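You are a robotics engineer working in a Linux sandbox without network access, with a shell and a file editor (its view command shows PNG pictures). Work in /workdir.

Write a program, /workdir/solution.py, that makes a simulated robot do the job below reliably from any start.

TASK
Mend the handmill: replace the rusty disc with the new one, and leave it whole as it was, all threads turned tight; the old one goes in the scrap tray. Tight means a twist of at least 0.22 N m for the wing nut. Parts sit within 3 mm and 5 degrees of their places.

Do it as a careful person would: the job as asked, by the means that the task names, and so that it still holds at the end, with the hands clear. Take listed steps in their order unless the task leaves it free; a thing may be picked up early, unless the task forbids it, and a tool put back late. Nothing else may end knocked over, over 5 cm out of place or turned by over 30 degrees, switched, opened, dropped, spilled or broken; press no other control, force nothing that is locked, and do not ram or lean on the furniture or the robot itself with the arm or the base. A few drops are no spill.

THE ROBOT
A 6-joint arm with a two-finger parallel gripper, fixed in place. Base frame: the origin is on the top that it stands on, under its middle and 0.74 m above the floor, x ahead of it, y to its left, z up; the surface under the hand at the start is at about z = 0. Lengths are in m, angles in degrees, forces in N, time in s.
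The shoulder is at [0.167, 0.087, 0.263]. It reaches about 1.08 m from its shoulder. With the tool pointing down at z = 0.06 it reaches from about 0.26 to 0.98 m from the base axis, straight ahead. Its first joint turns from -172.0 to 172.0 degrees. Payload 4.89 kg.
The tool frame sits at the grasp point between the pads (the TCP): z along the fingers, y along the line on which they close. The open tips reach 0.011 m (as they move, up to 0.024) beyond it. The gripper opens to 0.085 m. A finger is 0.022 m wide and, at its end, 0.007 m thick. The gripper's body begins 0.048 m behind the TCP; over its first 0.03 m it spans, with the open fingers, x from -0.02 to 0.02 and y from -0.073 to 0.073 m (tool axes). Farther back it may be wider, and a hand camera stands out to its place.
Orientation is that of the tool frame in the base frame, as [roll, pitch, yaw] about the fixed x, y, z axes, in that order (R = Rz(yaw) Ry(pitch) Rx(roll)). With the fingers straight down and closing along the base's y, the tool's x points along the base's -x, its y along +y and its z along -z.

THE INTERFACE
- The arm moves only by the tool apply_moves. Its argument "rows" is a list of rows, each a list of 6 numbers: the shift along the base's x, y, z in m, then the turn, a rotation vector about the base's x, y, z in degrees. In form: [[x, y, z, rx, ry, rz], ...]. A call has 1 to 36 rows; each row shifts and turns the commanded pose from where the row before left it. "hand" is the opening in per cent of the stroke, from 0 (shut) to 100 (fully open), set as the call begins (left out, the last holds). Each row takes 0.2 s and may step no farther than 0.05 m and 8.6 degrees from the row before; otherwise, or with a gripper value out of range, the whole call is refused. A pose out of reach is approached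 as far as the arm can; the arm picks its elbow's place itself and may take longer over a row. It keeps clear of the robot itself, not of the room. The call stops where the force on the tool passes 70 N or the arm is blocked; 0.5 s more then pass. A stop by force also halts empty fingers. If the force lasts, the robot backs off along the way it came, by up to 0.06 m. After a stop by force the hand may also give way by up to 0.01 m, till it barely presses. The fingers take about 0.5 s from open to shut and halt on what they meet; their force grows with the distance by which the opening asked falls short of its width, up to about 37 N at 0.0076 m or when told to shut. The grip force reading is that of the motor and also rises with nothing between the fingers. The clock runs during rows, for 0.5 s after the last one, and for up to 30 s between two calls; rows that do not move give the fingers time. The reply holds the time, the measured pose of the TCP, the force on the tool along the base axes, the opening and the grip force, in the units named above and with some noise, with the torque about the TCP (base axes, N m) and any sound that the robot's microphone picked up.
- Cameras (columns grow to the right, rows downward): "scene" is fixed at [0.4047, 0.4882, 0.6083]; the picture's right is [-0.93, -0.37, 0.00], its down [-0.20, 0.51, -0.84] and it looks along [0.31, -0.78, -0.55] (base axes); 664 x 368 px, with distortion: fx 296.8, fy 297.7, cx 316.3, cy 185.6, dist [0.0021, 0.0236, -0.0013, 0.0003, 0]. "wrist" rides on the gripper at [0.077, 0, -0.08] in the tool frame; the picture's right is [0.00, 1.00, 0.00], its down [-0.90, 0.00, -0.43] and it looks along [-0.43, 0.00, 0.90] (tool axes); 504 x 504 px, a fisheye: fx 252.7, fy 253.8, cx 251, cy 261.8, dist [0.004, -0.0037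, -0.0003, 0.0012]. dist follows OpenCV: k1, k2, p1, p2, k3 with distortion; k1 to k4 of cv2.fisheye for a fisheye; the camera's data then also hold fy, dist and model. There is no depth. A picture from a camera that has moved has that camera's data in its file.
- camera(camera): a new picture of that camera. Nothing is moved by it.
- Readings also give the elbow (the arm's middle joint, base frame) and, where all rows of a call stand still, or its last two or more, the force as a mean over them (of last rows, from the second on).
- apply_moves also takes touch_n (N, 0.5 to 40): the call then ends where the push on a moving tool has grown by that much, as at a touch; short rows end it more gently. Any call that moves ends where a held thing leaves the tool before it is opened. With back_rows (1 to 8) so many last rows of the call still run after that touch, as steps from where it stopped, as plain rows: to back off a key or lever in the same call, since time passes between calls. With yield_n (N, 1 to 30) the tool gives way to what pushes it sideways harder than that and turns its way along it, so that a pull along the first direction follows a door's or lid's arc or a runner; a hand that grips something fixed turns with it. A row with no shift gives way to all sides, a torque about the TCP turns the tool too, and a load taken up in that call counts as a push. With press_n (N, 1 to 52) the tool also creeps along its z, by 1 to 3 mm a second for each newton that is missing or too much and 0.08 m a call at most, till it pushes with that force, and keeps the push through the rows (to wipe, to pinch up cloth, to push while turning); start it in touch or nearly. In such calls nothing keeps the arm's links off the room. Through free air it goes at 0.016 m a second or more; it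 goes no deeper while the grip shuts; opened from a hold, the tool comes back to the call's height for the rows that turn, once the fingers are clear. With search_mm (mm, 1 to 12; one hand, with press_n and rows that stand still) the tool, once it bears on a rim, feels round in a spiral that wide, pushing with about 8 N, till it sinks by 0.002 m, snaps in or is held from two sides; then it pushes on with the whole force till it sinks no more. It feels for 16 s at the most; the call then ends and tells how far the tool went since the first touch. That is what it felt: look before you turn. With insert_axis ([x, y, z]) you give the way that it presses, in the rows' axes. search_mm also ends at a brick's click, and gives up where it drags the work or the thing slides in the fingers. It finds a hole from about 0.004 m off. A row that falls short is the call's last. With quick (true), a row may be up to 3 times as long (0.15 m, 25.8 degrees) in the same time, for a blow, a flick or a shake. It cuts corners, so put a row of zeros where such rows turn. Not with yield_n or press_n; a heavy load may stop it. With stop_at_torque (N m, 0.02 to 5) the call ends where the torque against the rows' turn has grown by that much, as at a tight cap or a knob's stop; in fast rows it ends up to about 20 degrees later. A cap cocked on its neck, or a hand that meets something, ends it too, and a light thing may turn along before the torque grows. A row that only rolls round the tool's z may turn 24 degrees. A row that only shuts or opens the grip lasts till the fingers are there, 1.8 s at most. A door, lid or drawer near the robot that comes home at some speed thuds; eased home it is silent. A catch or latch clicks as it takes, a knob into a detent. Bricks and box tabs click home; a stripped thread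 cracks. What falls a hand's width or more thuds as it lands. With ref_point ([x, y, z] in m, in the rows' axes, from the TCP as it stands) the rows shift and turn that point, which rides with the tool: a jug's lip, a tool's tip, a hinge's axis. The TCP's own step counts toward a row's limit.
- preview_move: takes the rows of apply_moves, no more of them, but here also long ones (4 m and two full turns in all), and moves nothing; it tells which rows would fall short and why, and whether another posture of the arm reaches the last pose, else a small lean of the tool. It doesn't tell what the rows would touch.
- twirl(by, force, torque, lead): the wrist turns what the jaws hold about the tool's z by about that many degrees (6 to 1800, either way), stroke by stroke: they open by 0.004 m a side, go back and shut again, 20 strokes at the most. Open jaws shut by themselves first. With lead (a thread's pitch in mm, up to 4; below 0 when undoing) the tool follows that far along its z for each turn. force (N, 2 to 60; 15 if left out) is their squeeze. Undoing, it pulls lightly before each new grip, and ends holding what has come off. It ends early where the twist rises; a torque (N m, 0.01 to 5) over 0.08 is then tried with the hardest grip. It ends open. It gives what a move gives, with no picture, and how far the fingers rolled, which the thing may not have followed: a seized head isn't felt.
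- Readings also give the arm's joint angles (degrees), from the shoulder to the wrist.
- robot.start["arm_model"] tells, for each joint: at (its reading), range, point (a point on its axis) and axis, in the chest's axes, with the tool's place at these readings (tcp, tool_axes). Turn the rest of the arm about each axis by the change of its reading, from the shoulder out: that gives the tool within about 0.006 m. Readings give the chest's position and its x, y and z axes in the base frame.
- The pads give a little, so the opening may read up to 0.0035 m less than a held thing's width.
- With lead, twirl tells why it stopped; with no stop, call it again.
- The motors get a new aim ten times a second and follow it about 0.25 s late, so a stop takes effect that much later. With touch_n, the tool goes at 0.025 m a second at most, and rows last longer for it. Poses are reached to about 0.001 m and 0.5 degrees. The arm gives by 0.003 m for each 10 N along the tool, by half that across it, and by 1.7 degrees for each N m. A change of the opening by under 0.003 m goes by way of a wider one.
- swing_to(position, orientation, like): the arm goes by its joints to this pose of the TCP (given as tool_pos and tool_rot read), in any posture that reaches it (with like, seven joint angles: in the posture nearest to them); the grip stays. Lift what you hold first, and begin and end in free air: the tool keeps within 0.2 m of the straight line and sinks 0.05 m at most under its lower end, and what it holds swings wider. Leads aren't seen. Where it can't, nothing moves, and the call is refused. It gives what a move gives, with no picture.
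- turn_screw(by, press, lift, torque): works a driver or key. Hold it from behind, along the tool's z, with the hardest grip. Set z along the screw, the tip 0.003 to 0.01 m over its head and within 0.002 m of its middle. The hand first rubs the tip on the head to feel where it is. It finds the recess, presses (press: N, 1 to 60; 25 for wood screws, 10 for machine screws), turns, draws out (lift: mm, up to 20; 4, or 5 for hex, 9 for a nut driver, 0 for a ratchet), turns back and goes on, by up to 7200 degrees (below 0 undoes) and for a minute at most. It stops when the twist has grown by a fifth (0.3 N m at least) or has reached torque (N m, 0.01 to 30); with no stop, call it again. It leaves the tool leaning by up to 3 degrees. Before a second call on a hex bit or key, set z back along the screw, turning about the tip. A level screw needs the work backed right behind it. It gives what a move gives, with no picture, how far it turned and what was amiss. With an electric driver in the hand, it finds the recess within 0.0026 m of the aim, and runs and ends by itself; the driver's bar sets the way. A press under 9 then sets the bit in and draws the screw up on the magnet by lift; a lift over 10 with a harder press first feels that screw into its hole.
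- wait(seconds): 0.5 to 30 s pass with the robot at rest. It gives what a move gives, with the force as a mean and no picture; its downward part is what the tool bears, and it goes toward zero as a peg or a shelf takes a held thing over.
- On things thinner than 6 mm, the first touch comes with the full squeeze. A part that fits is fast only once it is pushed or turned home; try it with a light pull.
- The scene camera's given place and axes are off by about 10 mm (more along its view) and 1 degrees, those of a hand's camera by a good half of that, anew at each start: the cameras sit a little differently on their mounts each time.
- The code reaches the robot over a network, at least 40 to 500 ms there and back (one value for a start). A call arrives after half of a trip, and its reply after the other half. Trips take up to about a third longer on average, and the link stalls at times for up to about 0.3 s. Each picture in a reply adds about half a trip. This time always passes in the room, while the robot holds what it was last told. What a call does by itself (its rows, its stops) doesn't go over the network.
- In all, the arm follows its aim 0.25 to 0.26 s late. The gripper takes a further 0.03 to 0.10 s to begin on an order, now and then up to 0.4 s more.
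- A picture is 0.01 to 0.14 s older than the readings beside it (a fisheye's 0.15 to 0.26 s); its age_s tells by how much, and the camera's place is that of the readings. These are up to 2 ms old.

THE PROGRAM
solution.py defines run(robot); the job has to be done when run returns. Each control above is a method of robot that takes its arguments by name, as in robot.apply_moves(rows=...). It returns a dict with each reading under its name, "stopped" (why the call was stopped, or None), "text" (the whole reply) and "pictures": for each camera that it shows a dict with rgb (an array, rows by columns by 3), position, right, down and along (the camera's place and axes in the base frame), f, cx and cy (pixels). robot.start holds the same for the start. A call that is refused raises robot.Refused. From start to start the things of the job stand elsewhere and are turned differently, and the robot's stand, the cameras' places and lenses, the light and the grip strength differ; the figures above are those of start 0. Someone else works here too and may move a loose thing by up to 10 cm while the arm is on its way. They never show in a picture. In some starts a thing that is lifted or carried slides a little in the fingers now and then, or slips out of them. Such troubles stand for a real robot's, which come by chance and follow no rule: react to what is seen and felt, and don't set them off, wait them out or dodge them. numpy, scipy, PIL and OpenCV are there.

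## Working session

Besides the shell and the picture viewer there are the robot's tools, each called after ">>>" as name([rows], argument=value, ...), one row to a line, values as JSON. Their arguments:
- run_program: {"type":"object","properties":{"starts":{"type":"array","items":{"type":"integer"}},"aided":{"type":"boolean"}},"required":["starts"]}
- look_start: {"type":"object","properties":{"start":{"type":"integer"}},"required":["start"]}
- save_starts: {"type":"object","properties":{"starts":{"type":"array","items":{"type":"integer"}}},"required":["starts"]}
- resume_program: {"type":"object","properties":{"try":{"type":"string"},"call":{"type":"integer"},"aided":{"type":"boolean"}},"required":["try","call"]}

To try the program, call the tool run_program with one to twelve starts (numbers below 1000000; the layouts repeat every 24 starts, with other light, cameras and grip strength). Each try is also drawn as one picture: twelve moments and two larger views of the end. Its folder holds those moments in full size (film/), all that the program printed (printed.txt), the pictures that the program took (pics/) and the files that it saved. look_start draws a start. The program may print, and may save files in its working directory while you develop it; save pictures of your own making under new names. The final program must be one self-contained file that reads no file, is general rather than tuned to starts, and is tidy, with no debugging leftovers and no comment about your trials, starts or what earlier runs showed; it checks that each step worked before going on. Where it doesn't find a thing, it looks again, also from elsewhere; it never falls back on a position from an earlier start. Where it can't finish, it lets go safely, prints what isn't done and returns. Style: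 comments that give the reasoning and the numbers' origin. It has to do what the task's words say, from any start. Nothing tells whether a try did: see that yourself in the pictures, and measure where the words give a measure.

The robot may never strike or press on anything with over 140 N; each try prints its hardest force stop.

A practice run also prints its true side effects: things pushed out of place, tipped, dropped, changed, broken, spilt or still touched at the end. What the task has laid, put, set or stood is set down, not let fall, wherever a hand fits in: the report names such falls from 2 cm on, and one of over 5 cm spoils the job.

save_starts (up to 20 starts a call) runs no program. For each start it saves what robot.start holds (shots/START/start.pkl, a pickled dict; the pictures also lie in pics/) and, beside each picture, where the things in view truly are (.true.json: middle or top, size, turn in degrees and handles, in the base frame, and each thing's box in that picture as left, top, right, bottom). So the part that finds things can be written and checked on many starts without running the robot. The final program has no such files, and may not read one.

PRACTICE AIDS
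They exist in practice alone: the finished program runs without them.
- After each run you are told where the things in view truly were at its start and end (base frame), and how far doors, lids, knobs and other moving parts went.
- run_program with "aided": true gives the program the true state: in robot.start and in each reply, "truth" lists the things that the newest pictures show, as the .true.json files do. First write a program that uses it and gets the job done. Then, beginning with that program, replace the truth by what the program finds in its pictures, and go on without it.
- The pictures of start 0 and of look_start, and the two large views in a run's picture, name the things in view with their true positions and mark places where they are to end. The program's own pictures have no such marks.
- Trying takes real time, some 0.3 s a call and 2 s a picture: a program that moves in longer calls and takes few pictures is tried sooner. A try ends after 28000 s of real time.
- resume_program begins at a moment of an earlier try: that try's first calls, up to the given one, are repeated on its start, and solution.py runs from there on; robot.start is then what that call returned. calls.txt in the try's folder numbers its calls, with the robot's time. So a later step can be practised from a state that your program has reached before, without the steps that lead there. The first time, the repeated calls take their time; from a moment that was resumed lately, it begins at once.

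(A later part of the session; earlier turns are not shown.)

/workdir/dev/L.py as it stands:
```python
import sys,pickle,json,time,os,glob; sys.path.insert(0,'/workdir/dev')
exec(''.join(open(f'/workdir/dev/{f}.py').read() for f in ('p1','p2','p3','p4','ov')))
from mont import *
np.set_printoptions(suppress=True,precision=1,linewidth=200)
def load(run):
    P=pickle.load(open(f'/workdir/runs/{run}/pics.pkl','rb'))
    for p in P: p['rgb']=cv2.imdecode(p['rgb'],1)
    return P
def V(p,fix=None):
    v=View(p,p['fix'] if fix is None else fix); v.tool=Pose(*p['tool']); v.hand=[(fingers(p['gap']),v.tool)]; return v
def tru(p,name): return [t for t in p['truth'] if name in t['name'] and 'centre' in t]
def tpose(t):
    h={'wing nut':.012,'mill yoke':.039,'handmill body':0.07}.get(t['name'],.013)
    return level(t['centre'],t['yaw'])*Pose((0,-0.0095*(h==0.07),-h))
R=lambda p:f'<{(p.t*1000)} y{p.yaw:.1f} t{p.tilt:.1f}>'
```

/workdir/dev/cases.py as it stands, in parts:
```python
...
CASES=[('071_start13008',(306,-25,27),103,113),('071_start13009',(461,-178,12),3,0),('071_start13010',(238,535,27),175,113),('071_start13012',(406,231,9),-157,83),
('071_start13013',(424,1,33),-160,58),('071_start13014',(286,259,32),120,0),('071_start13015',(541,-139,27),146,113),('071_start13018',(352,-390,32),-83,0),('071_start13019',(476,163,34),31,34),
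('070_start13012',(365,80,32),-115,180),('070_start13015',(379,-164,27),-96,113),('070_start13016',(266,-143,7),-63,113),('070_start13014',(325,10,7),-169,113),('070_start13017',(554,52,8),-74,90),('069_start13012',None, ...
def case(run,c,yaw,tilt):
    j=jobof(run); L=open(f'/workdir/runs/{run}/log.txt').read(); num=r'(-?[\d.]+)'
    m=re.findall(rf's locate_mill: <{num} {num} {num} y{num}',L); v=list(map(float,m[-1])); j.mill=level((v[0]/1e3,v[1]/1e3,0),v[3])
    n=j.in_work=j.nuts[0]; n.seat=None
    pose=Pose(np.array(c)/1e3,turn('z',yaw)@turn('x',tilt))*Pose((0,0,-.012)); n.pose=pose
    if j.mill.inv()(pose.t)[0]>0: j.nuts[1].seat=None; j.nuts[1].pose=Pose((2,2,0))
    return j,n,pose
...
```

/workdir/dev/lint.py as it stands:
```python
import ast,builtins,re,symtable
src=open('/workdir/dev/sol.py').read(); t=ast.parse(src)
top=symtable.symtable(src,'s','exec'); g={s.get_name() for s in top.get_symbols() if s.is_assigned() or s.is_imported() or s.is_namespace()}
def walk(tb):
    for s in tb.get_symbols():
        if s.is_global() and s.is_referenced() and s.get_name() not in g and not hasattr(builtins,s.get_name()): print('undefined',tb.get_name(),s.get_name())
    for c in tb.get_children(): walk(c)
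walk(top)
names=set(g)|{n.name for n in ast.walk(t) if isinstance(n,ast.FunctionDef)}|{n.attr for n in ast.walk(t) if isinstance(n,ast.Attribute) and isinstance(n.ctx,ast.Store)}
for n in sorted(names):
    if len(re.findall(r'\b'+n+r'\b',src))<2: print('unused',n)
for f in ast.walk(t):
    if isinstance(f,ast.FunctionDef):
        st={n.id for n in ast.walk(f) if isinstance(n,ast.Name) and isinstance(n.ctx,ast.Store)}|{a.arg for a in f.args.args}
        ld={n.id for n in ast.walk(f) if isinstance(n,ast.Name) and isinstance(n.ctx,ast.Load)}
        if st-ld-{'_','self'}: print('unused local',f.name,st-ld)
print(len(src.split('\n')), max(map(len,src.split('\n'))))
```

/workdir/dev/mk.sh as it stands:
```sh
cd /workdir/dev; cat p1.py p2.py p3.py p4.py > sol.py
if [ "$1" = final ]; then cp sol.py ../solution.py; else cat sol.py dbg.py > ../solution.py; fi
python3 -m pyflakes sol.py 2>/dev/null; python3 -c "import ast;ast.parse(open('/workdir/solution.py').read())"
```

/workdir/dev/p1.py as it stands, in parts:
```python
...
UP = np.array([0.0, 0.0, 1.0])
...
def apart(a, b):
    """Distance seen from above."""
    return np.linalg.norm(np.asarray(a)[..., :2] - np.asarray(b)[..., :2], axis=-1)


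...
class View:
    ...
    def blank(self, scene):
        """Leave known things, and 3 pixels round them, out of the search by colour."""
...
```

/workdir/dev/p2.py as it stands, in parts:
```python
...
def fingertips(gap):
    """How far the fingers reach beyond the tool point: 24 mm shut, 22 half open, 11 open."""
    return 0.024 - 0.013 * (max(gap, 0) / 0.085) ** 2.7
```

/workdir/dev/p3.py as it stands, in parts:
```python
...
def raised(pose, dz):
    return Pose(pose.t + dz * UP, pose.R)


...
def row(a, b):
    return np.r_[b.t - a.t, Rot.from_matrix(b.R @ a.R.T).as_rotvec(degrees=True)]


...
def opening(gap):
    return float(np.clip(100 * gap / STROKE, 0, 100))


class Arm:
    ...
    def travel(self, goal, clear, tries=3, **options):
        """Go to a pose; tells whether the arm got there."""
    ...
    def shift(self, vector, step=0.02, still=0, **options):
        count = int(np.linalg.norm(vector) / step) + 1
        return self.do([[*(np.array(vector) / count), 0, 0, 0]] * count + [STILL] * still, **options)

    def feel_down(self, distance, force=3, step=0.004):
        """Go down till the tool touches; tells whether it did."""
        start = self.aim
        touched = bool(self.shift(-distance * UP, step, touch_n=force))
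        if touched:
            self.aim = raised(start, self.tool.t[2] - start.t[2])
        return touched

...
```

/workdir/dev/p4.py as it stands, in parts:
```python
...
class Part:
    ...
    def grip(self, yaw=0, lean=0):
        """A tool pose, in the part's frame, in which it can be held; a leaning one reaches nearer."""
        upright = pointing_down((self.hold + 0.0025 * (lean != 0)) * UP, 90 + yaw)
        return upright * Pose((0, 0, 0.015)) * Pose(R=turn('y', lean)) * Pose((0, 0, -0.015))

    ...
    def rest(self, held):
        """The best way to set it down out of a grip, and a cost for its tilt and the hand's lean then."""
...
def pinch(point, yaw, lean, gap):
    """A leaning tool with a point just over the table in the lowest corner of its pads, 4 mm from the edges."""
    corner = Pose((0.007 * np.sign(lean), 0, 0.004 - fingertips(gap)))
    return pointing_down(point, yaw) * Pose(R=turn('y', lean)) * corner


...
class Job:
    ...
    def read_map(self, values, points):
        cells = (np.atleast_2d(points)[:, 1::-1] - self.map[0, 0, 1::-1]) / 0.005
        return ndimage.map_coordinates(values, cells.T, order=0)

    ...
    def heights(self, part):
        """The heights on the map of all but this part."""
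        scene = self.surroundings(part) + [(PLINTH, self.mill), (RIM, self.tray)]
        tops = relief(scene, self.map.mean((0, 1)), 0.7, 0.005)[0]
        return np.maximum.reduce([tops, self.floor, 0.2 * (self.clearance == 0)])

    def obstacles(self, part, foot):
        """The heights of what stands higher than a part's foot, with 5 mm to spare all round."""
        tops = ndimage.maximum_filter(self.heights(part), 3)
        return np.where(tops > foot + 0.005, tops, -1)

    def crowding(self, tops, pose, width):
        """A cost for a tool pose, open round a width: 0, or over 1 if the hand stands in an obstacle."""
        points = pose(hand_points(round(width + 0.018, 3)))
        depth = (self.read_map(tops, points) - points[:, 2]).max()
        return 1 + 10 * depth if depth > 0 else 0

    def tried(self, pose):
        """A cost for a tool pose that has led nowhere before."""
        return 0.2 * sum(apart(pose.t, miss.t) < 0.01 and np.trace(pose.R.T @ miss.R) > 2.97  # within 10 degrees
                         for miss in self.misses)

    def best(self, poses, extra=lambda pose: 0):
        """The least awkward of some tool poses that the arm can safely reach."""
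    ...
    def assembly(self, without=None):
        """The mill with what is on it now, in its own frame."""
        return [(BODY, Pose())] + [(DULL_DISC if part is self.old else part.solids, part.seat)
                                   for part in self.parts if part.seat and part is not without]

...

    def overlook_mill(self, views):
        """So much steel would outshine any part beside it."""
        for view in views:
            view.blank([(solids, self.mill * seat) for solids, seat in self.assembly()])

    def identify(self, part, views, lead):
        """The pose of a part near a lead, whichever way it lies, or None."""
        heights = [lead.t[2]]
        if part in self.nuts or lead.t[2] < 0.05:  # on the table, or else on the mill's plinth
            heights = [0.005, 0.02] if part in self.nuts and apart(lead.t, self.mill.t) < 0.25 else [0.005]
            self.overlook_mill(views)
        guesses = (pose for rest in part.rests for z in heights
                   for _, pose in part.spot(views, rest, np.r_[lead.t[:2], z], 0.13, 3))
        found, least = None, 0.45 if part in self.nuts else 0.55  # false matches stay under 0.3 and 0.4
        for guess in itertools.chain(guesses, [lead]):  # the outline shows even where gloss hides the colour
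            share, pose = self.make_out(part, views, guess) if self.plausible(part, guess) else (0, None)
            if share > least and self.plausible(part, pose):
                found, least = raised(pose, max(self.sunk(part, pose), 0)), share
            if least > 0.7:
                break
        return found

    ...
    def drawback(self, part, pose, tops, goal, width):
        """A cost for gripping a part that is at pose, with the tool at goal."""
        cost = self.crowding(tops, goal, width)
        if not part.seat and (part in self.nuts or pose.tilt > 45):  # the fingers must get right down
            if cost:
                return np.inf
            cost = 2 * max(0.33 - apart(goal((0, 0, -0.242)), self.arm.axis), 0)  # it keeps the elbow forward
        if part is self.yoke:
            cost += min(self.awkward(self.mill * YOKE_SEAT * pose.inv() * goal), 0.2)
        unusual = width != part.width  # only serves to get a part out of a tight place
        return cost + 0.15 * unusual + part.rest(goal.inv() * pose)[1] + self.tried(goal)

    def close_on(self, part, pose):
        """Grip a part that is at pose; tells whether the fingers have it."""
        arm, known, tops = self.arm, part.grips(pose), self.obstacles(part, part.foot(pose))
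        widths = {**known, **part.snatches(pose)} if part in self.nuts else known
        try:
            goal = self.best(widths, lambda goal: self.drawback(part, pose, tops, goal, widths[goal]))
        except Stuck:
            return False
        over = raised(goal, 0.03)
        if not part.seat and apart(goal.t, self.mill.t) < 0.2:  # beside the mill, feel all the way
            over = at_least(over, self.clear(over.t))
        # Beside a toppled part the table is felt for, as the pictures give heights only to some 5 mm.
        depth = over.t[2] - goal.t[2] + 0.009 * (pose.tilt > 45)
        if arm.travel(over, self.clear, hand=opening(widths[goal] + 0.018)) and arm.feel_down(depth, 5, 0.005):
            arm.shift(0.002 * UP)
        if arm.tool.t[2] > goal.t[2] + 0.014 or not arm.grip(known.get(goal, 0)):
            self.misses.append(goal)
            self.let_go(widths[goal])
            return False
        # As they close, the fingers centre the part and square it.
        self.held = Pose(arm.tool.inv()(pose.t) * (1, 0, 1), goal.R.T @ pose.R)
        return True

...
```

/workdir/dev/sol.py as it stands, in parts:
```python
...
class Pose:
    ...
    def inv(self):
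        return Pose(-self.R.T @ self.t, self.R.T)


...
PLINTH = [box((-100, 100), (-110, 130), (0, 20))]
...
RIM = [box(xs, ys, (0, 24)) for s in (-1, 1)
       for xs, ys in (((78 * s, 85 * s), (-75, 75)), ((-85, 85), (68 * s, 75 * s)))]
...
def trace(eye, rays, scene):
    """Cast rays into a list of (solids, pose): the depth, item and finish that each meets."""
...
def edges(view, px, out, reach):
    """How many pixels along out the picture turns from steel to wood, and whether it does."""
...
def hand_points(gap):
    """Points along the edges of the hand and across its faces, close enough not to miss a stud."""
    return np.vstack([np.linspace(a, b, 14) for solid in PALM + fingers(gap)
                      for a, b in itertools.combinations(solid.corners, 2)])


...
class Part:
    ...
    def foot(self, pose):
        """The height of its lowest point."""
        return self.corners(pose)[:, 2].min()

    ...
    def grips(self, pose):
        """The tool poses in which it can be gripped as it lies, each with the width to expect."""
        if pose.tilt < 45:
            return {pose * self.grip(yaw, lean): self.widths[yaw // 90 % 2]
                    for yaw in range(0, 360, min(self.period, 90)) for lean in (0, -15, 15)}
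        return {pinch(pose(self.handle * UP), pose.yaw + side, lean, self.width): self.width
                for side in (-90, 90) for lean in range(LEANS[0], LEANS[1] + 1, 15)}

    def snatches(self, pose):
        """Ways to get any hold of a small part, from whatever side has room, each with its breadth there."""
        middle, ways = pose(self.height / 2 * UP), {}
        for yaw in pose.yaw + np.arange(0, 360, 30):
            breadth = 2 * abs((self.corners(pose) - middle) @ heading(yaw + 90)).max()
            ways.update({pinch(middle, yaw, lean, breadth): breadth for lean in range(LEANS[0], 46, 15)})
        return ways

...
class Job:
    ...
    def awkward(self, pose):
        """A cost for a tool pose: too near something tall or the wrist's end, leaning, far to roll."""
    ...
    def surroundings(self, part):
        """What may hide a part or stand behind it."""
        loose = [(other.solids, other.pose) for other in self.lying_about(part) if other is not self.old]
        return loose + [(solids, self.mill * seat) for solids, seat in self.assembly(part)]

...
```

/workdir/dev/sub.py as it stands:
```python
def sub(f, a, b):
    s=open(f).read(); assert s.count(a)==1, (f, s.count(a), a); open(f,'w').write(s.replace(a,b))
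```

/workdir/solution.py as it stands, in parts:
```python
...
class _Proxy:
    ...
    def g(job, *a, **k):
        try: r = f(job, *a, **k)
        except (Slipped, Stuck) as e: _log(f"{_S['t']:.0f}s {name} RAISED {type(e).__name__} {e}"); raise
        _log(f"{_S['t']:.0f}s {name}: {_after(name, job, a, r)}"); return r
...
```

```bash
cd /workdir/dev; cat dbg.py nuts.py nuts.sh drops.sh cases.py lg.py sum.py
```

```text
# ================= development harness =================
import pickle as _pk, sys as _sys, traceback as _tb, time as _time
np.set_printoptions(suppress=True, precision=1, linewidth=200)
_LOG = open('log.txt', 'w'); _PICS = []; _S = {'truth': None, 't': 0, 'n': 0, 'job': None}
_DROP = {}; _SEED = 0; _MAXDROP = 4; _TILT = 0
def _log(*a): print(*a, file=_LOG, flush=True)
def _P(p): return 'None' if p is None else f'<{p.t[0]*1e3:.1f} {p.t[1]*1e3:.1f} {p.t[2]*1e3:.1f} y{p.yaw:.1f} t{p.tilt:.1f}>'
def _stack():
    return '.'.join(f.name for f in _tb.extract_stack()[:-2] if f.name in _NAMES and f.name not in ('mend', 'do', 'look_from', 'go', 'move', 'fetch', 'shift'))[-48:]
class _Proxy:
    def __init__(s, r): s.r = r; s.start = r.start; s.Refused = r.Refused
    def preview_move(s, **k):
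        _S['n'] += 1; o = s.r.preview_move(**k)
        if 'would fall short' in o: _log(f"  #{_S['n']} preview {_stack()} n{len(k['rows'])} {o['text'][:110]}")
        return o
    def swing_to(s, **k):
        _S['n'] += 1
        try: o = s.r.swing_to(**k)
        except s.Refused as e: print('swing refused', k, e); raise
        print('swing', o['time'], o['tool_pos'], o['tool_rot'], o['joint angles'], o['stopped'], o['force'], o['elbow']); return o
    def camera(s, **k):
        _S['n'] += 1; o = s.r.camera(**k); p = dict(o['pictures'][k['camera']]); j = _S['job']
        T = o.get('truth'); _S['truth'] = T['things'] if isinstance(T, dict) else T
        p.update(tool=(j.arm.tool.t, j.arm.tool.R), gap=j.arm.gap, truth=_S['truth'], tag=_stack(), fix=j.fix, time=_S['t'])
        p['rgb'] = cv2.imencode('.png', p['rgb'])[1]; _PICS.append(p); return o
    def apply_moves(s, **k):
        j = _S['job']; st = _stack()
        if _DROP and j and j.arm.width and 'hand' not in k and (st.endswith(('travel', 'take')) or st.endswith('unscrew') and j.in_work.seat is None) \
                and _S.setdefault('rng', np.random.default_rng(int(abs(s.start['tool_pos'][0]) * 1e4) + _SEED)).random() < _DROP.get(j.in_work.name, 0) and _S.get('drops', 0) < _MAXDROP:
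            _S['drops'] = _S.get('drops', 0) + 1
            n = int(_S['rng'].integers(1, len(k['rows']) + 1)); w = j.arm.width
            s.moves(**{**k, 'rows': k['rows'][:n]})
            if _TILT:
                a = _S['rng'].normal(size=2); a *= _S['rng'].uniform(0, _TILT) / np.linalg.norm(a) / 4
                s.moves(rows=[[0, 0, 0, *a, 0]] * 4)
            s.moves(rows=[STILL] * 2, hand=opening(w + 0.012))
            o = s.moves(rows=[STILL] * 4, hand=opening(w - 0.012))
            if _TILT: o = s.moves(rows=[[0, 0, 0, *-a, 0]] * 4)
            _log(f"DROPPED {j.in_work.name} in {st} row {n}/{len(k['rows'])} at {np.array(o['tool_pos']) * 1e3}")
            o = dict(o); o['stopped'] = 'the held thing left the tool'; return o
        return s.moves(**k)
    def moves(s, **k):
        _S['n'] += 1; o = s.r.apply_moves(**k); _S['t'] = o['time']; rows = np.array(k['rows'])
        extra = [l for l in o['text'].split('\n') if not l.startswith(('time', 'tool_', 'force', 'mean force', 'wrist_', 'finger_', 'gripper_', 'joint', 'elbow', 'chest'))]
        extra = ' '.join(extra).replace("the force on the tool changed by as much as was asked; the commanded pose now lies on the row's line, as far along as the tool got", 'TOUCH')
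        opt = ' '.join(f'{a[:5]}={v:.3g}' for a, v in k.items() if a != 'rows' and np.isscalar(v))
        f = o.get('mean force', o['force'])
        _log(f"  #{_S['n']} {o['time']:.0f}s {_stack()} n{len(rows)} dz{rows[:,2].sum()*1e3:.1f} rz{rows[:,5].sum():.0f} {opt} -> {np.array(o['tool_pos'])*1e3} j{o['joint angles'][-1]:.1f} F{np.array(f)} T{o['wrist_torque']} g{o['finger_gap']*1e3:.1f}/{o['gripper_force']:.0f} {extra[:260]}")
        return o
def _err(name, pose, period=360):
    c = [t for t in _S['truth'] or [] if name in t['name'] and 'centre' in t]
    if not c or pose is None: return ''
    h = {'wing nut': .012, 'yoke': .039}.get(name, .013); q = pose((0, 0, h)); t = min(c, key=lambda t: np.linalg.norm(q - t['centre']))
    return f"err {(q - t['centre'])*1e3} yaw {wrap(pose.yaw - t['yaw'], period):.1f} truetilt {t['tilt']}"
def _after(name, job, a, r):
    if name == 'lose':
        o = job.robot.r.camera(camera='scene'); _S['n'] += 1; T = o.get('truth') or []
        return a[0].name + ' ' + str([(t['centre'], t['yaw'], t['tilt']) for t in (T['things'] if isinstance(T, dict) else T) if a[0].name in t['name'] and 'centre' in t])
    if name == 'locate_mill':
        c = [t for t in _S['truth'] or [] if 'body' in t['name']]
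        return _P(job.mill) + (f" err {(job.mill((0,.0095,.07)) - c[0]['centre'])*1e3} {wrap(job.mill.yaw - c[0]['yaw']):.1f}" if c else '')
    if name == 'locate': return f'{a[0].name} {_P(a[0].pose)} {_err(a[0].name, a[0].pose, a[0].period)}'
    if name == 'nut_on': return f'{_P(r)} {_err("wing nut", r, 180)}'
    if name == 'sits_well': return f'{a[0].name} {r} ' + f"held {_P(job.held)} share {_S.get('share', 0):.2f} "  + 'held:' + _err(a[0].name, job.arm.tool * job.held, a[0].period)
    if name == 'survey': return f'fix {job.fix*1e3} tray {_P(job.tray)} new {_P(job.new.pose)}'
    if name == 'free_places': return f'{r[0][1]*1e3}'
    if name == 'best': return _P(r) + f' awk {job.awkward(r):.2f}'
    if name == 'make_out': return f'{_P(r[1])} {r[0]:.2f}'
    return f'{getattr(a[0], "name", a[0] if np.isscalar(a[0]) else "") if a else ""} {_P(r) if isinstance(r, Pose) else r if np.isscalar(r) or isinstance(r, tuple) else ""}'
_NAMES = {n for c in (Job, Arm) for n in vars(c) if not n.startswith('_')}
def _wrap(name):
    f = getattr(Job, name)
    def g(job, *a, **k):
        try: r = f(job, *a, **k)
        except (Slipped, Stuck) as e: _log(f"{_S['t']:.0f}s {name} RAISED {type(e).__name__} {e}"); raise
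        _log(f"{_S['t']:.0f}s {name}: {_after(name, job, a, r)}"); return r
    setattr(Job, name, g)
for _n in [n for n in vars(Job) if n in _NAMES and n not in ('picture', 'lookout', 'look_from', 'look_round', 'look_at', 'awkward', 'crowding', 'identify', 'room_at', 'assembly', 'surroundings', 'plausible', 'sunk', 'heights', 'read_map', 'tried', 'drawback', 'overlook_mill', 'obstacles', 'clear', 'go', 'lying_about', 'fetch', 'straddle', 'fork', 'mend', 'let_go')]: _wrap(_n)
_init = Job.__init__
def _init2(job, robot): _init(job, robot); _S['job'] = job
Job.__init__ = _init2
_fit = fit
def fit(views, parts, *a, **k):
    r = _fit(views, parts, *a, **k)
    _S['shares'] = (_S.get('shares', []) + [r[0]])[-3:]; _S['share'] = max(_S['shares'])
    if len(parts) > 1 or parts[0][0] is BODY: _log(f'    fit {_P(r[1])} {r[0]:.2f}')
    return r
_run = run
def run(robot):
    try: _run(_Proxy(robot))
    except Exception: print(_tb.format_exc()[-400:])
    finally:
        j = _S['job']; print('t', _S['t'], 'calls', _S['n'])
        _pk.dump(_PICS, open('pics.pkl', 'wb')); _pk.dump({k: v for k, v in vars(j).items() if isinstance(v, np.ndarray)}, open('maps.pkl', 'wb'))

_D = {}
def _apply(s, **k):
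    j = _S['job']; st = _stack(); rng = _S.setdefault('rng', np.random.default_rng(int(abs(s.start['tool_pos'][0]) * 1e4) + _SEED))
    if j and j.arm.width and 'hand' not in k and j.in_work in j.nuts and not _D.get(j.in_work) and j.in_work.seat is None:
        lift = st.endswith('unscrew')
        if lift and rng.random() < 0.5 or st.endswith('travel'):
            _D[j.in_work] = 1; w = j.arm.width
            n = int(rng.integers(3, 6)) if lift else int(rng.integers(1, min(len(k['rows']), 7) + 1))
            s.moves(**{**k, 'rows': k['rows'][:n]})
            a = rng.normal(size=2); a *= rng.uniform(3, 12) / np.linalg.norm(a) / 2
            s.moves(rows=[[0, 0, 0, *a, 0]] * 2)
            s.moves(rows=[STILL] * 3, hand=opening(w + 0.012))
            s.moves(rows=[[0, 0, 0.005, *-a, 0]] * 2)
            o = s.moves(rows=[STILL] * 4, hand=opening(w - 0.012))
            _log(f"DROPPED {j.in_work.name} in {st} row {n}/{len(k['rows'])} at {np.array(o['tool_pos']) * 1e3}")
            o = dict(o); o['stopped'] = 'the held thing left the tool'; return o
    return s.moves(**k)
_Proxy.apply_moves = _apply
def _nuts(robot):
    j = Job(robot); j.survey(); j.make_room()
    for n in j.nuts:
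        try: j.move(n, j.park); print('nut parked', _S['t'])
        except Stuck as e:
            print('STUCK', e); n.seat = None; n.pose = n.pose or Pose(); j.withdraw()
    j.withdraw()
_run = _nuts
sh /workdir/dev/mk.sh; cd /workdir; cat dev/nuts.py >> solution.py
sed -i "s/^_DROP = {}; _SEED = 0/_DROP = {}; _SEED = ${1:-0}/" solution.py; grep -n "^_DROP" solution.py
sh /workdir/dev/mk.sh; cd /workdir
sed -i "s/^_DROP = {}; _SEED = 0; _MAXDROP = 4; _TILT = 0/_DROP = {'wing nut':0.22,'yoke':0.25,'rusty disc':0.2,'new disc':0.3}; _SEED = ${1:-0}; _MAXDROP = 5; _TILT = ${2:-0}/" solution.py; grep -n "^_DROP" solution.py
from maps import *
CASES=[('071_start13008',(306,-25,27),103,113),('071_start13009',(461,-178,12),3,0),('071_start13010',(238,535,27),175,113),('071_start13012',(406,231,9),-157,83),
('071_start13013',(424,1,33),-160,58),('071_start13014',(286,259,32),120,0),('071_start13015',(541,-139,27),146,113),('071_start13018',(352,-390,32),-83,0),('071_start13019',(476,163,34),31,34),
('070_start13012',(365,80,32),-115,180),('070_start13015',(379,-164,27),-96,113),('070_start13016',(266,-143,7),-63,113),('070_start13014',(325,10,7),-169,113),('070_start13017',(554,52,8),-74,90),('069_start13012',None,0,0)][:-1]
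def case(run,c,yaw,tilt):
    j=jobof(run); L=open(f'/workdir/runs/{run}/log.txt').read(); num=r'(-?[\d.]+)'
    m=re.findall(rf's locate_mill: <{num} {num} {num} y{num}',L); v=list(map(float,m[-1])); j.mill=level((v[0]/1e3,v[1]/1e3,0),v[3])
    n=j.in_work=j.nuts[0]; n.seat=None
    pose=Pose(np.array(c)/1e3,turn('z',yaw)@turn('x',tilt))*Pose((0,0,-.012)); n.pose=pose
    if j.mill.inv()(pose.t)[0]>0: j.nuts[1].seat=None; j.nuts[1].pose=Pose((2,2,0))
    return j,n,pose
if __name__=='__main__':
  for c in CASES:
    j,n,pose=case(*c); tops=j.obstacles(n,n.foot(pose)); W={**n.grips(pose),**n.snatches(pose)}
    rows=sorted((j.crowding(tops,g,w),j.awkward(g),round(180-g.tilt),round(w*1e3)) for g,w in W.items())
    ok=[r for r in rows if r[0]==0 and r[1]<np.inf]
    print(c[0][-9:],'in mill',(j.mill.inv()(np.array(c[1])/1e3)*1e3).round(),'tilt',c[3],'r',apart(pose.t,j.arm.axis).round(2),'ok',len(ok),'uncrowded',sum(r[0]==0 for r in rows),'least',[(round((r[0]-1)*100),r[2]) for r in rows if r[1]<np.inf and r[0]][:3])
import sys,glob,re
for a in sys.argv[1:]:
  for d in sorted(glob.glob(f'/workdir/runs/{a}*')):
    print('==',d[-14:]); on=False; last=None; seen={}
    for l in open(d+'/log.txt'):
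        l=l.rstrip()
        if 'DROPPED' in l or 'Slipped' in l: on=True
        if not on: continue
        if l.startswith('  #') and ('leant' in l or 'limit at 70' in l or 'blocked' in l): print('   !!',l[:300]); continue
        if l.startswith(' ') or re.search(r'make_out|free_places|locate_mill|locate_tray|take|park|drag|withdraw|unscrew|move|set_down: .* True|close_on: .* True',l): continue
        l=re.sub(r'wing nut ?','',l); l=re.sub(r'\.\d\b','',l) if 'lose' not in l else l
        key=re.sub(r'^\d+s ','',l)[:12]; 
        if 'best RAISED' in l:
            seen['b']=seen.get('b',0)+1
            if seen['b']==2: print('   (no grip, again...)')
            if seen['b']>=2: continue
        if seen.get('b',0)>=2 and ('close_on' in l or 'locate:' in l): continue
        if 'best:' in l or 'DROP' in l: seen['b']=0
        print(l[:130])
import sys,re,glob
for d in sorted(glob.glob(f'/workdir/runs/{sys.argv[1]}_*')):
    L=open(d+'/log.txt').read().split('\n'); tw=[]
    for i,l in enumerate(L):
        if 'run_down:' in l and 'True' in l:
            m=re.search(r'T\[.*?, .*?, (.*?)\]',L[i-1]); tw.append(float(m[1]))
    F=max(max(abs(float(x)) for x in m[1].split()) for l in L if (m:=re.search(r' F\[(.*?)\]',l)))
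    bad=[' '.join(l.split()[1:3]) for l in L if re.match(r'\d+s (close_on|sits_well|fit_part|screw_on|unscrew|scrap|set_down|start_thread):.* False',l)]
    lost=[l.split('lose: ')[1][:9] for l in L if 's lose:' in l]
    print(d[-4:],tw,'Fmax',F,'leant' if any('leant' in l for l in L) else '',[w for w in ('thud','crack') if any(w in l for l in L)],'lost',lost,bad)
```

```bash
cd /workdir/dev; sh mk.sh; cat maps.py; python3 cases.py
```

```text
from L import *
import re
def jobof(run):
    L=open(f'/workdir/runs/{run}/log.txt').read()
    class Rb: start={'arm_model':{'point':[[0.06,0,0]]},'tool_pos':[0.45,0,0.3],'tool_rot':[180,0,180],'joint angles':[0]*7,'finger_gap':.085,'force':[0,0,0],'wrist_torque':[0,0,0]}
    j=Job(Rb); vars(j).update(pickle.load(open(f'/workdir/runs/{run}/maps.pkl','rb')))
    num=r'(-?[\d.]+)'
    m=re.search(rf'tray <{num} {num} {num} y{num} .*?new <{num} {num}',L); v=list(map(float,m.groups()))
    j.tray=level((v[0]/1e3,v[1]/1e3,0),v[3]); j.new.pose=Pose((v[4]/1e3,v[5]/1e3,0.005))
    m=re.findall(rf's locate_mill: <{num} {num} {num} y{num}',L)
    if m: v=list(map(float,m[min(1,len(m)-1)])); j.mill=level((v[0]/1e3,v[1]/1e3,0),v[3])
    j.arm.keep_to(j.map[j.clearance>0.13]); return j
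def byLayout():
    R={}
    for d in sorted(glob.glob('/workdir/runs/*/maps.pkl')):
        run=d.split('/')[-2]; 
        try: L=open(d[:-8]+'log.txt').read()
        except: continue
        if 's survey: fix' in L and 's locate_mill: <' in L and 'clearance' in pickle.load(open(d,'rb')): R[int(run.split('start')[1])%24]=run
    return R
if __name__=='__main__':
    Rn=byLayout(); print(Rn); ims=[]
    for k in sorted(Rn):
        j=jobof(Rn[k]); im=np.dstack([np.clip(j.clearance*900,0,160)+60*(j.clearance>0),np.clip(j.clearance*900,0,160)+60*(j.flat>0.045),90*(j.clearance>0)+j.floor*1e4]).astype('u1').copy()
        px=lambda p:tuple(int(x) for x in (np.array(p)[:2]-j.map[0,0,:2])/0.005)
        cv2.circle(im,px(j.arm.axis),15,(255,0,0),2); cv2.circle(im,px(j.arm.axis),int(0.72/.005),(255,0,0),1)
        cv2.polylines(im,[np.array([px(j.mill((x,y,0))) for x,y in((-.1,-.11),(.1,-.11),(.1,.13),(-.1,.13))])],True,(0,0,255),2)
        cv2.polylines(im,[np.array([px(j.tray((x,y,0))) for x,y in((-.085,-.075),(.085,-.075),(.085,.075),(-.085,.075))])],True,(255,0,255),2)
        im=im[::-1].copy(); cv2.putText(im,str(k),(5,20),0,0.7,(255,255,255),2); ims.append(im)
    mont(ims,6,'/workdir/dev/o.png')
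tart13008 in mill [ 42. -49.  27.] tilt 113 r 0.24 ok 0 uncrowded 0 least [(66, 45), (66, 30), (66, 30)]
tart13009 in mill [110.  -1.  12.] tilt 0 r 0.44 ok 0 uncrowded 0 least [(11, 15), (12, 30), (12, 30)]
tart13010 in mill [ 82. -14.  27.] tilt 113 r 0.55 ok 1 uncrowded 1 least [(42, 30), (42, 30), (44, 15)]
tart13012 in mill [-150.  172.    9.] tilt 83 r 0.41 ok 0 uncrowded 0 least [(2, 0), (2, 0), (3, 0)]
tart13013 in mill [-52.  33.  33.] tilt 58 r 0.37 ok 0 uncrowded 0 least [(63, 0), (63, 0), (77, 15)]
tart13014 in mill [-52. -70.  32.] tilt 0 r 0.34 ok 0 uncrowded 0 least [(10, 45), (15, 30), (15, 30)]
tart13015 in mill [38. 45. 27.] tilt 113 r 0.5 ok 0 uncrowded 0 least [(69, 0), (69, 0), (69, 15)]
tart13018 in mill [53. 95. 32.] tilt 0 r 0.49 ok 0 uncrowded 0 least [(27, 15), (27, 15), (32, 15)]
tart13019 in mill [ 41. -62.  34.] tilt 34 r 0.45 ok 0 uncrowded 0 least [(35, 15), (35, 15), (36, 0)]
tart13012 in mill [-78.  34.  32.] tilt 180 r 0.32 ok 0 uncrowded 0 least [(39, 0), (39, 0), (47, 45)]
tart13015 in mill [-74. -76.  27.] tilt 113 r 0.37 ok 16 uncrowded 16 least [(10, 15), (10, 15), (13, 0)]
tart13016 in mill [122.  12.   7.] tilt 113 r 0.26 ok 0 uncrowded 0 least [(2, 45), (8, 30), (9, 30)]
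tart13014 in mill [119. 115.   7.] tilt 113 r 0.27 ok 7 uncrowded 7 least [(8, 0), (9, 45), (10, 15)]
tart13017 in mill [ 86. 150.   8.] tilt 90 r 0.51 ok 4 uncrowded 4 least [(5, 30), (5, 30), (10, 15)]
```

```bash
cd /workdir/dev; cat > axial.py <<'E'
from cases import *
import time
def blocked(j,n,goal,w,spare=0.002):
    scene=j.surroundings(n)+[(PLINTH,j.mill),(RIM,j.tray)]
    pts=goal(hand_points(round(w+0.018,3))); pts=pts[pts[:,2]<0.17]
    eye=goal((0,0,-900)); d=pts-eye; L=np.linalg.norm(d,axis=1)
    dep,own,_=trace(eye,d/L[:,None],scene)
    hit=eye+d/L[:,None]*np.where(np.isfinite(dep),dep,0)[:,None]
    ok=np.isfinite(dep)&(hit[:,2]>n.foot(n.pose)+0.005)
    return max((L-dep)[ok].max() if ok.any() else 0,0)
for c in CASES:
    j,n,pose=case(*c); W={**n.grips(pose),**n.snatches(pose)}
    t=time.time()
    rows=sorted((blocked(j,n,g,w),j.awkward(g),round(180-g.tilt),round(w*1e3)) for g,w in W.items())
    print(c[0][-9:],(j.mill.inv()(np.array(c[1])/1e3)*1e3).round(),'tilt',c[3],'free',sum(r[0]==0 for r in rows),'ok',[(round(r[1],2),r[2],r[3]) for r in rows if r[0]==0 and r[1]<np.inf][:4],'least',[(round(r[0]*1e3),r[2]) for r in rows if r[1]<np.inf and r[0]][:3],round(time.time()-t,1))
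E
python3 axial.py
```

```text
tart13008 [ 42. -49.  27.] tilt 113 free 0 ok [] least [(24, 45), (31, 45), (36, 30)] 0.5
tart13009 [110.  -1.  12.] tilt 0 free 0 ok [] least [(7, 30), (7, 30), (9, 15)] 0.4
tart13010 [ 82. -14.  27.] tilt 113 free 8 ok [(np.float64(0.22), 30, 38), (np.float64(0.23), 45, 44), (np.float64(0.25), 45, 42), (np.float64(0.28), 45, 38)] least [(1, 30), (1, 30), (3, 45)] 0.4
tart13012 [-150.  172.    9.] tilt 83 free 74 ok [(np.float64(0.0), 0, 26), (np.float64(0.0), 0, 38), (np.float64(0.0), 0, 38), (np.float64(0.0), 0, 44)] least [(2, 30), (10, 30), (10, 30)] 0.2
tart13013 [-52.  33.  33.] tilt 58 free 0 ok [] least [(44, 15), (44, 15), (57, 15)] 0.4
tart13014 [-52. -70.  32.] tilt 0 free 6 ok [(np.float64(0.15), 30, 25), (np.float64(0.17), 15, 25), (np.float64(0.2), 30, 25), (np.float64(0.23), 45, 25)] least [(3, 30), (3, 30), (10, 15)] 0.3
tart13015 [38. 45. 27.] tilt 113 free 0 ok [] least [(36, 15), (36, 15), (48, 45)] 0.5
tart13018 [53. 95. 32.] tilt 0 free 16 ok [(np.float64(0.09), 0, 42), (np.float64(0.1), 0, 39), (np.float64(0.11), 0, 42), (np.float64(0.12), 0, 39)] least [(1, 15), (2, 0), (2, 0)] 0.3
tart13019 [ 41. -62.  34.] tilt 34 free 5 ok [(np.float64(0.19), 30, 33), (np.float64(0.25), 45, 33), (np.float64(1.24), 30, 33)] least [(20, 45), (31, 0), (31, 30)] 0.4
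tart13012 [-78.  34.  32.] tilt 180 free 9 ok [(np.float64(0.16), 30, 25), (np.float64(0.19), 30, 15), (np.float64(0.2), 30, 39), (np.float64(0.2), 30, 25)] least [(5, 15), (7, 15), (9, 15)] 0.4
tart13015 [-74. -76.  27.] tilt 113 free 27 ok [(np.float64(0.08), 0, 42), (np.float64(0.09), 0, 42), (np.float64(0.09), 0, 44), (np.float64(0.11), 0, 38)] least [(0, 15), (2, 0), (2, 0)] 0.3
tart13016 [122.  12.   7.] tilt 113 free 4 ok [(np.float64(0.11), 0, 38), (np.float64(0.18), 15, 38), (np.float64(0.34), 30, 38), (np.float64(0.39), 45, 38)] least [(9, 30), (11, 30), (11, 45)] 0.3
tart13014 [119. 115.   7.] tilt 113 free 10 ok [(np.float64(0.01), 0, 44), (np.float64(0.02), 0, 38), (np.float64(0.02), 0, 38), (np.float64(0.08), 15, 44)] least [(2, 45), (3, 0), (7, 45)] 0.3
tart13017 [ 86. 150.   8.] tilt 90 free 16 ok [(np.float64(0.01), 0, 38), (np.float64(0.01), 0, 44), (np.float64(0.05), 0, 38), (np.float64(0.07), 0, 44)] least [(11, 30), (11, 30), (13, 15)] 0.3
```

```bash
cd /workdir/dev; cp p4.py p4_071.py; cp p3.py p3_071.py; cp p2.py p2_071.py; cp p1.py p1_071.py
cat > ed.py <<'E'
from sub import sub
f='p4.py'
sub(f,'''        """The heights of what stands higher than a part's foot, with 5 mm to spare all round."""
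        tops = ndimage.maximum_filter(self.heights(part), 3)
        return np.where(tops > foot + 0.005, tops, -1)

    def crowding(self, tops, pose, width):
        """A cost for a tool pose, open round a width: 0, or over 1 if the hand stands in an obstacle."""
        points = pose(hand_points(round(width + 0.018, 3)))
        depth = (self.read_map(tops, points) - points[:, 2]).max()
        return 1 + 10 * depth if depth > 0 else 0

    def tried(self, pose):
        """A cost for a tool pose that has led nowhere before."""
        return 0.2 * sum(apart(pose.t, miss.t) < 0.01 and np.trace(pose.R.T @ miss.R) > 2.97  # within 10 degrees
                         for miss in self.misses)
''','''        """The heights of what stands higher than a part's foot: as they are, and 5 mm wider all round."""
        tops = self.heights(part)
        tops[tops < foot + 0.005] = -1
        return tops, ndimage.maximum_filter(tops, 3)

    def crowding(self, tops, pose, width):
        """A cost for a tool pose, open round a width; it is over 1 if the hand stands in an obstacle."""
        points = pose(hand_points(round(width + 0.018, 3)))
        depth, near = ((self.read_map(heights, points) - points[:, 2]).max() for heights in tops)
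        return 1 + 10 * depth if depth > 0 else 0.8 * (near > 0)

    def tried(self, pose):
        """A cost for a tool pose within 1 cm and 10 degrees of one that has led nowhere."""
        return 0.2 * sum(apart(pose.t, miss.t) < 0.01 and np.linalg.norm(row(pose, miss)[3:]) < 10
                         for miss in self.misses)
''')
sub(f,'''            if cost:
                return np.inf
            cost = 2 * max(0.33 - apart(goal((0, 0, -0.242)), self.arm.axis), 0)  # it keeps the elbow forward
''','''            if cost > 1:
                return np.inf
            cost += 2 * max(0.33 - apart(goal((0, 0, -0.242)), self.arm.axis), 0)  # keeps the elbow forward
''')
sub(f,'''        unusual = width != part.width  # only serves to get a part out of a tight place
        return cost + 0.15 * unusual + part.rest(goal.inv() * pose)[1] + self.tried(goal)
''','''        return cost + part.rest(goal.inv() * pose)[1] + self.tried(goal)
''')
sub(f,'''        try:
            goal = self.best(widths, lambda goal: self.drawback(part, pose, tops, goal, widths[goal]))
        except Stuck:
            return False
        over = raised(goal, 0.03)
''','''
        def cost(goal):  # a grip other than the usual one only serves to get a part out of a tight place
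            return self.drawback(part, pose, tops, goal, widths[goal]) + 0.15 * (known.get(goal) != part.width)

        try:
            goal = self.best(widths, cost)
        except Stuck:
            return False
        over, gap, width = raised(goal, 0.03), widths[goal] + 0.018, known.get(goal, 0)
''')
sub(f,'''        if arm.travel(over, self.clear, hand=opening(widths[goal] + 0.018)) and arm.feel_down(depth, 5, 0.005):
            arm.shift(0.002 * UP)
        if arm.tool.t[2] > goal.t[2] + 0.014 or not arm.grip(known.get(goal, 0)):
''','''        if arm.travel(over, self.clear, hand=opening(gap)) and arm.feel_down(depth, 5, 0.005):
            arm.shift((0.001 + fingertips(width) - fingertips(gap)) * UP)  # closing fingers reach farther
        if arm.tool.t[2] > goal.t[2] + 0.014 or not arm.grip(width):
''')
sub(f,'''    def overlook_mill(self, views):
        """So much steel would outshine any part beside it."""
        for view in views:
            view.blank([(solids, self.mill * seat) for solids, seat in self.assembly()])
''','''    def single_out(self, part, views):
        """Blank the mill and the other parts, whose steel would outshine this one."""
        for view in views:
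            view.blank(self.surroundings(part))
''')
sub(f,'''            self.overlook_mill(views)
        guesses''','''            self.single_out(part, views)
        guesses''')
sub(f,'''                self.overlook_mill(views)
''','''                self.single_out(part, views)
''')
sub('dbg.py',"'overlook_mill'","'single_out'")
E
python3 ed.py; sh mk.sh; cat > c2.py <<'E'
from cases import *
for c in CASES:
    j,n,pose=case(*c); tops=j.obstacles(n,n.foot(pose)); W={**n.grips(pose),**n.snatches(pose)}
    rows=sorted((j.crowding(tops,g,w),j.awkward(g),round(180-g.tilt),round(w*1e3)) for g,w in W.items())
    ok=[r for r in rows if r[0]<1 and r[1]<np.inf]
    print(c[0][-9:],(j.mill.inv()(np.array(c[1])/1e3)*1e3).round(),'tilt',c[3],'ok',len(ok),'least',[(round((r[0]-1)*100),r[2]) for r in rows if r[1]<np.inf and r[0]>1][:3])
E
python3 c2.py; python3 lint.py; awk 'length>110{print FILENAME":"FNR": "length}' p1.py p2.py p3.py p4.py
```

```text
tart13008 [ 42. -49.  27.] tilt 113 ok 0 least [(43, 45), (43, 30), (43, 30)]
tart13009 [110.  -1.  12.] tilt 0 ok 0 least [(9, 15), (9, 30), (9, 30)]
tart13010 [ 82. -14.  27.] tilt 113 ok 3 least [(5, 30), (32, 15), (32, 15)]
tart13012 [-150.  172.    9.] tilt 83 ok 0 least [(2, 0), (2, 0), (3, 0)]
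tart13013 [-52.  33.  33.] tilt 58 ok 0 least [(58, 15), (58, 15), (60, 0)]
tart13014 [-52. -70.  32.] tilt 0 ok 6 least [(10, 15), (14, 0), (18, 45)]
tart13015 [38. 45. 27.] tilt 113 ok 0 least [(61, 0), (61, 0), (61, 15)]
tart13018 [53. 95. 32.] tilt 0 ok 8 least [(2, 15), (2, 0), (2, 0)]
tart13019 [ 41. -62.  34.] tilt 34 ok 0 least [(31, 0), (33, 15), (33, 15)]
tart13012 [-78.  34.  32.] tilt 180 ok 5 least [(9, 15), (15, 45), (21, 15)]
tart13015 [-74. -76.  27.] tilt 113 ok 24 least [(2, 15), (2, 0), (2, 0)]
tart13016 [122.  12.   7.] tilt 113 ok 2 least [(5, 30), (5, 30), (10, 15)]
tart13014 [119. 115.   7.] tilt 113 ok 12 least [(2, 45), (4, 30), (7, 30)]
tart13017 [ 86. 150.   8.] tilt 90 ok 12 least [(13, 45), (13, 30), (13, 30)]
unused __call__
unused __mul__
unused run
1601 112
p4.py:91: 112
p4.py:407: 111
```

```bash
cd /workdir/dev; cat > ed.py <<'E'
from sub import sub
f='p4.py'
sub(f,'''        return 1 + 10 * depth if depth > 0 else 0.8 * (near > 0)
''','''        return 1 + 10 * depth if depth > 0.003 else 0.8 * (near > 0)  # the hand's model has 3 mm to spare
''')
sub(f,'''    """A leaning tool with a point just over the table in the lowest corner of its pads, 4 mm from the edges."""''',
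'''    """A leaning tool with a low point in the lowest corner of its pads, 4 mm from their edges."""''')
sub(f,'''        def cost(goal):  # a grip other than the usual one only serves to get a part out of a tight place
            return self.drawback(part, pose, tops, goal, widths[goal]) + 0.15 * (known.get(goal) != part.width)
''','''        def cost(goal):
            unusual = known.get(goal) != part.width  # it only serves to get a part out of a tight place
            return self.drawback(part, pose, tops, goal, widths[goal]) + 0.15 * unusual
''')
E
python3 ed.py; sh mk.sh; python3 c2.py | cut -c1-70; python3 lint.py
```

```text
tart13008 [ 42. -49.  27.] tilt 113 ok 0 least [(43, 45), (43, 30), (4
tart13009 [110.  -1.  12.] tilt 0 ok 0 least [(9, 15), (9, 30), (9, 30
tart13010 [ 82. -14.  27.] tilt 113 ok 3 least [(5, 30), (32, 15), (32
tart13012 [-150.  172.    9.] tilt 83 ok 8 least [(3, 0), (3, 0), (3, 
tart13013 [-52.  33.  33.] tilt 58 ok 0 least [(58, 15), (58, 15), (60
tart13014 [-52. -70.  32.] tilt 0 ok 6 least [(10, 15), (14, 0), (18, 
tart13015 [38. 45. 27.] tilt 113 ok 0 least [(61, 0), (61, 0), (61, 15
tart13018 [53. 95. 32.] tilt 0 ok 11 least [(4, 15), (4, 15), (6, 15)]
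tart13019 [ 41. -62.  34.] tilt 34 ok 0 least [(31, 0), (33, 15), (33,
tart13012 [-78.  34.  32.] tilt 180 ok 5 least [(9, 15), (15, 45), (21
tart13015 [-74. -76.  27.] tilt 113 ok 27 least [(5, 15), (5, 15), (7,
tart13016 [122.  12.   7.] tilt 113 ok 2 least [(5, 30), (5, 30), (10,
tart13014 [119. 115.   7.] tilt 113 ok 13 least [(4, 30), (7, 30), (7,
tart13017 [ 86. 150.   8.] tilt 90 ok 12 least [(13, 45), (13, 30), (1
unused __call__
unused __mul__
unused run
1602 110
```

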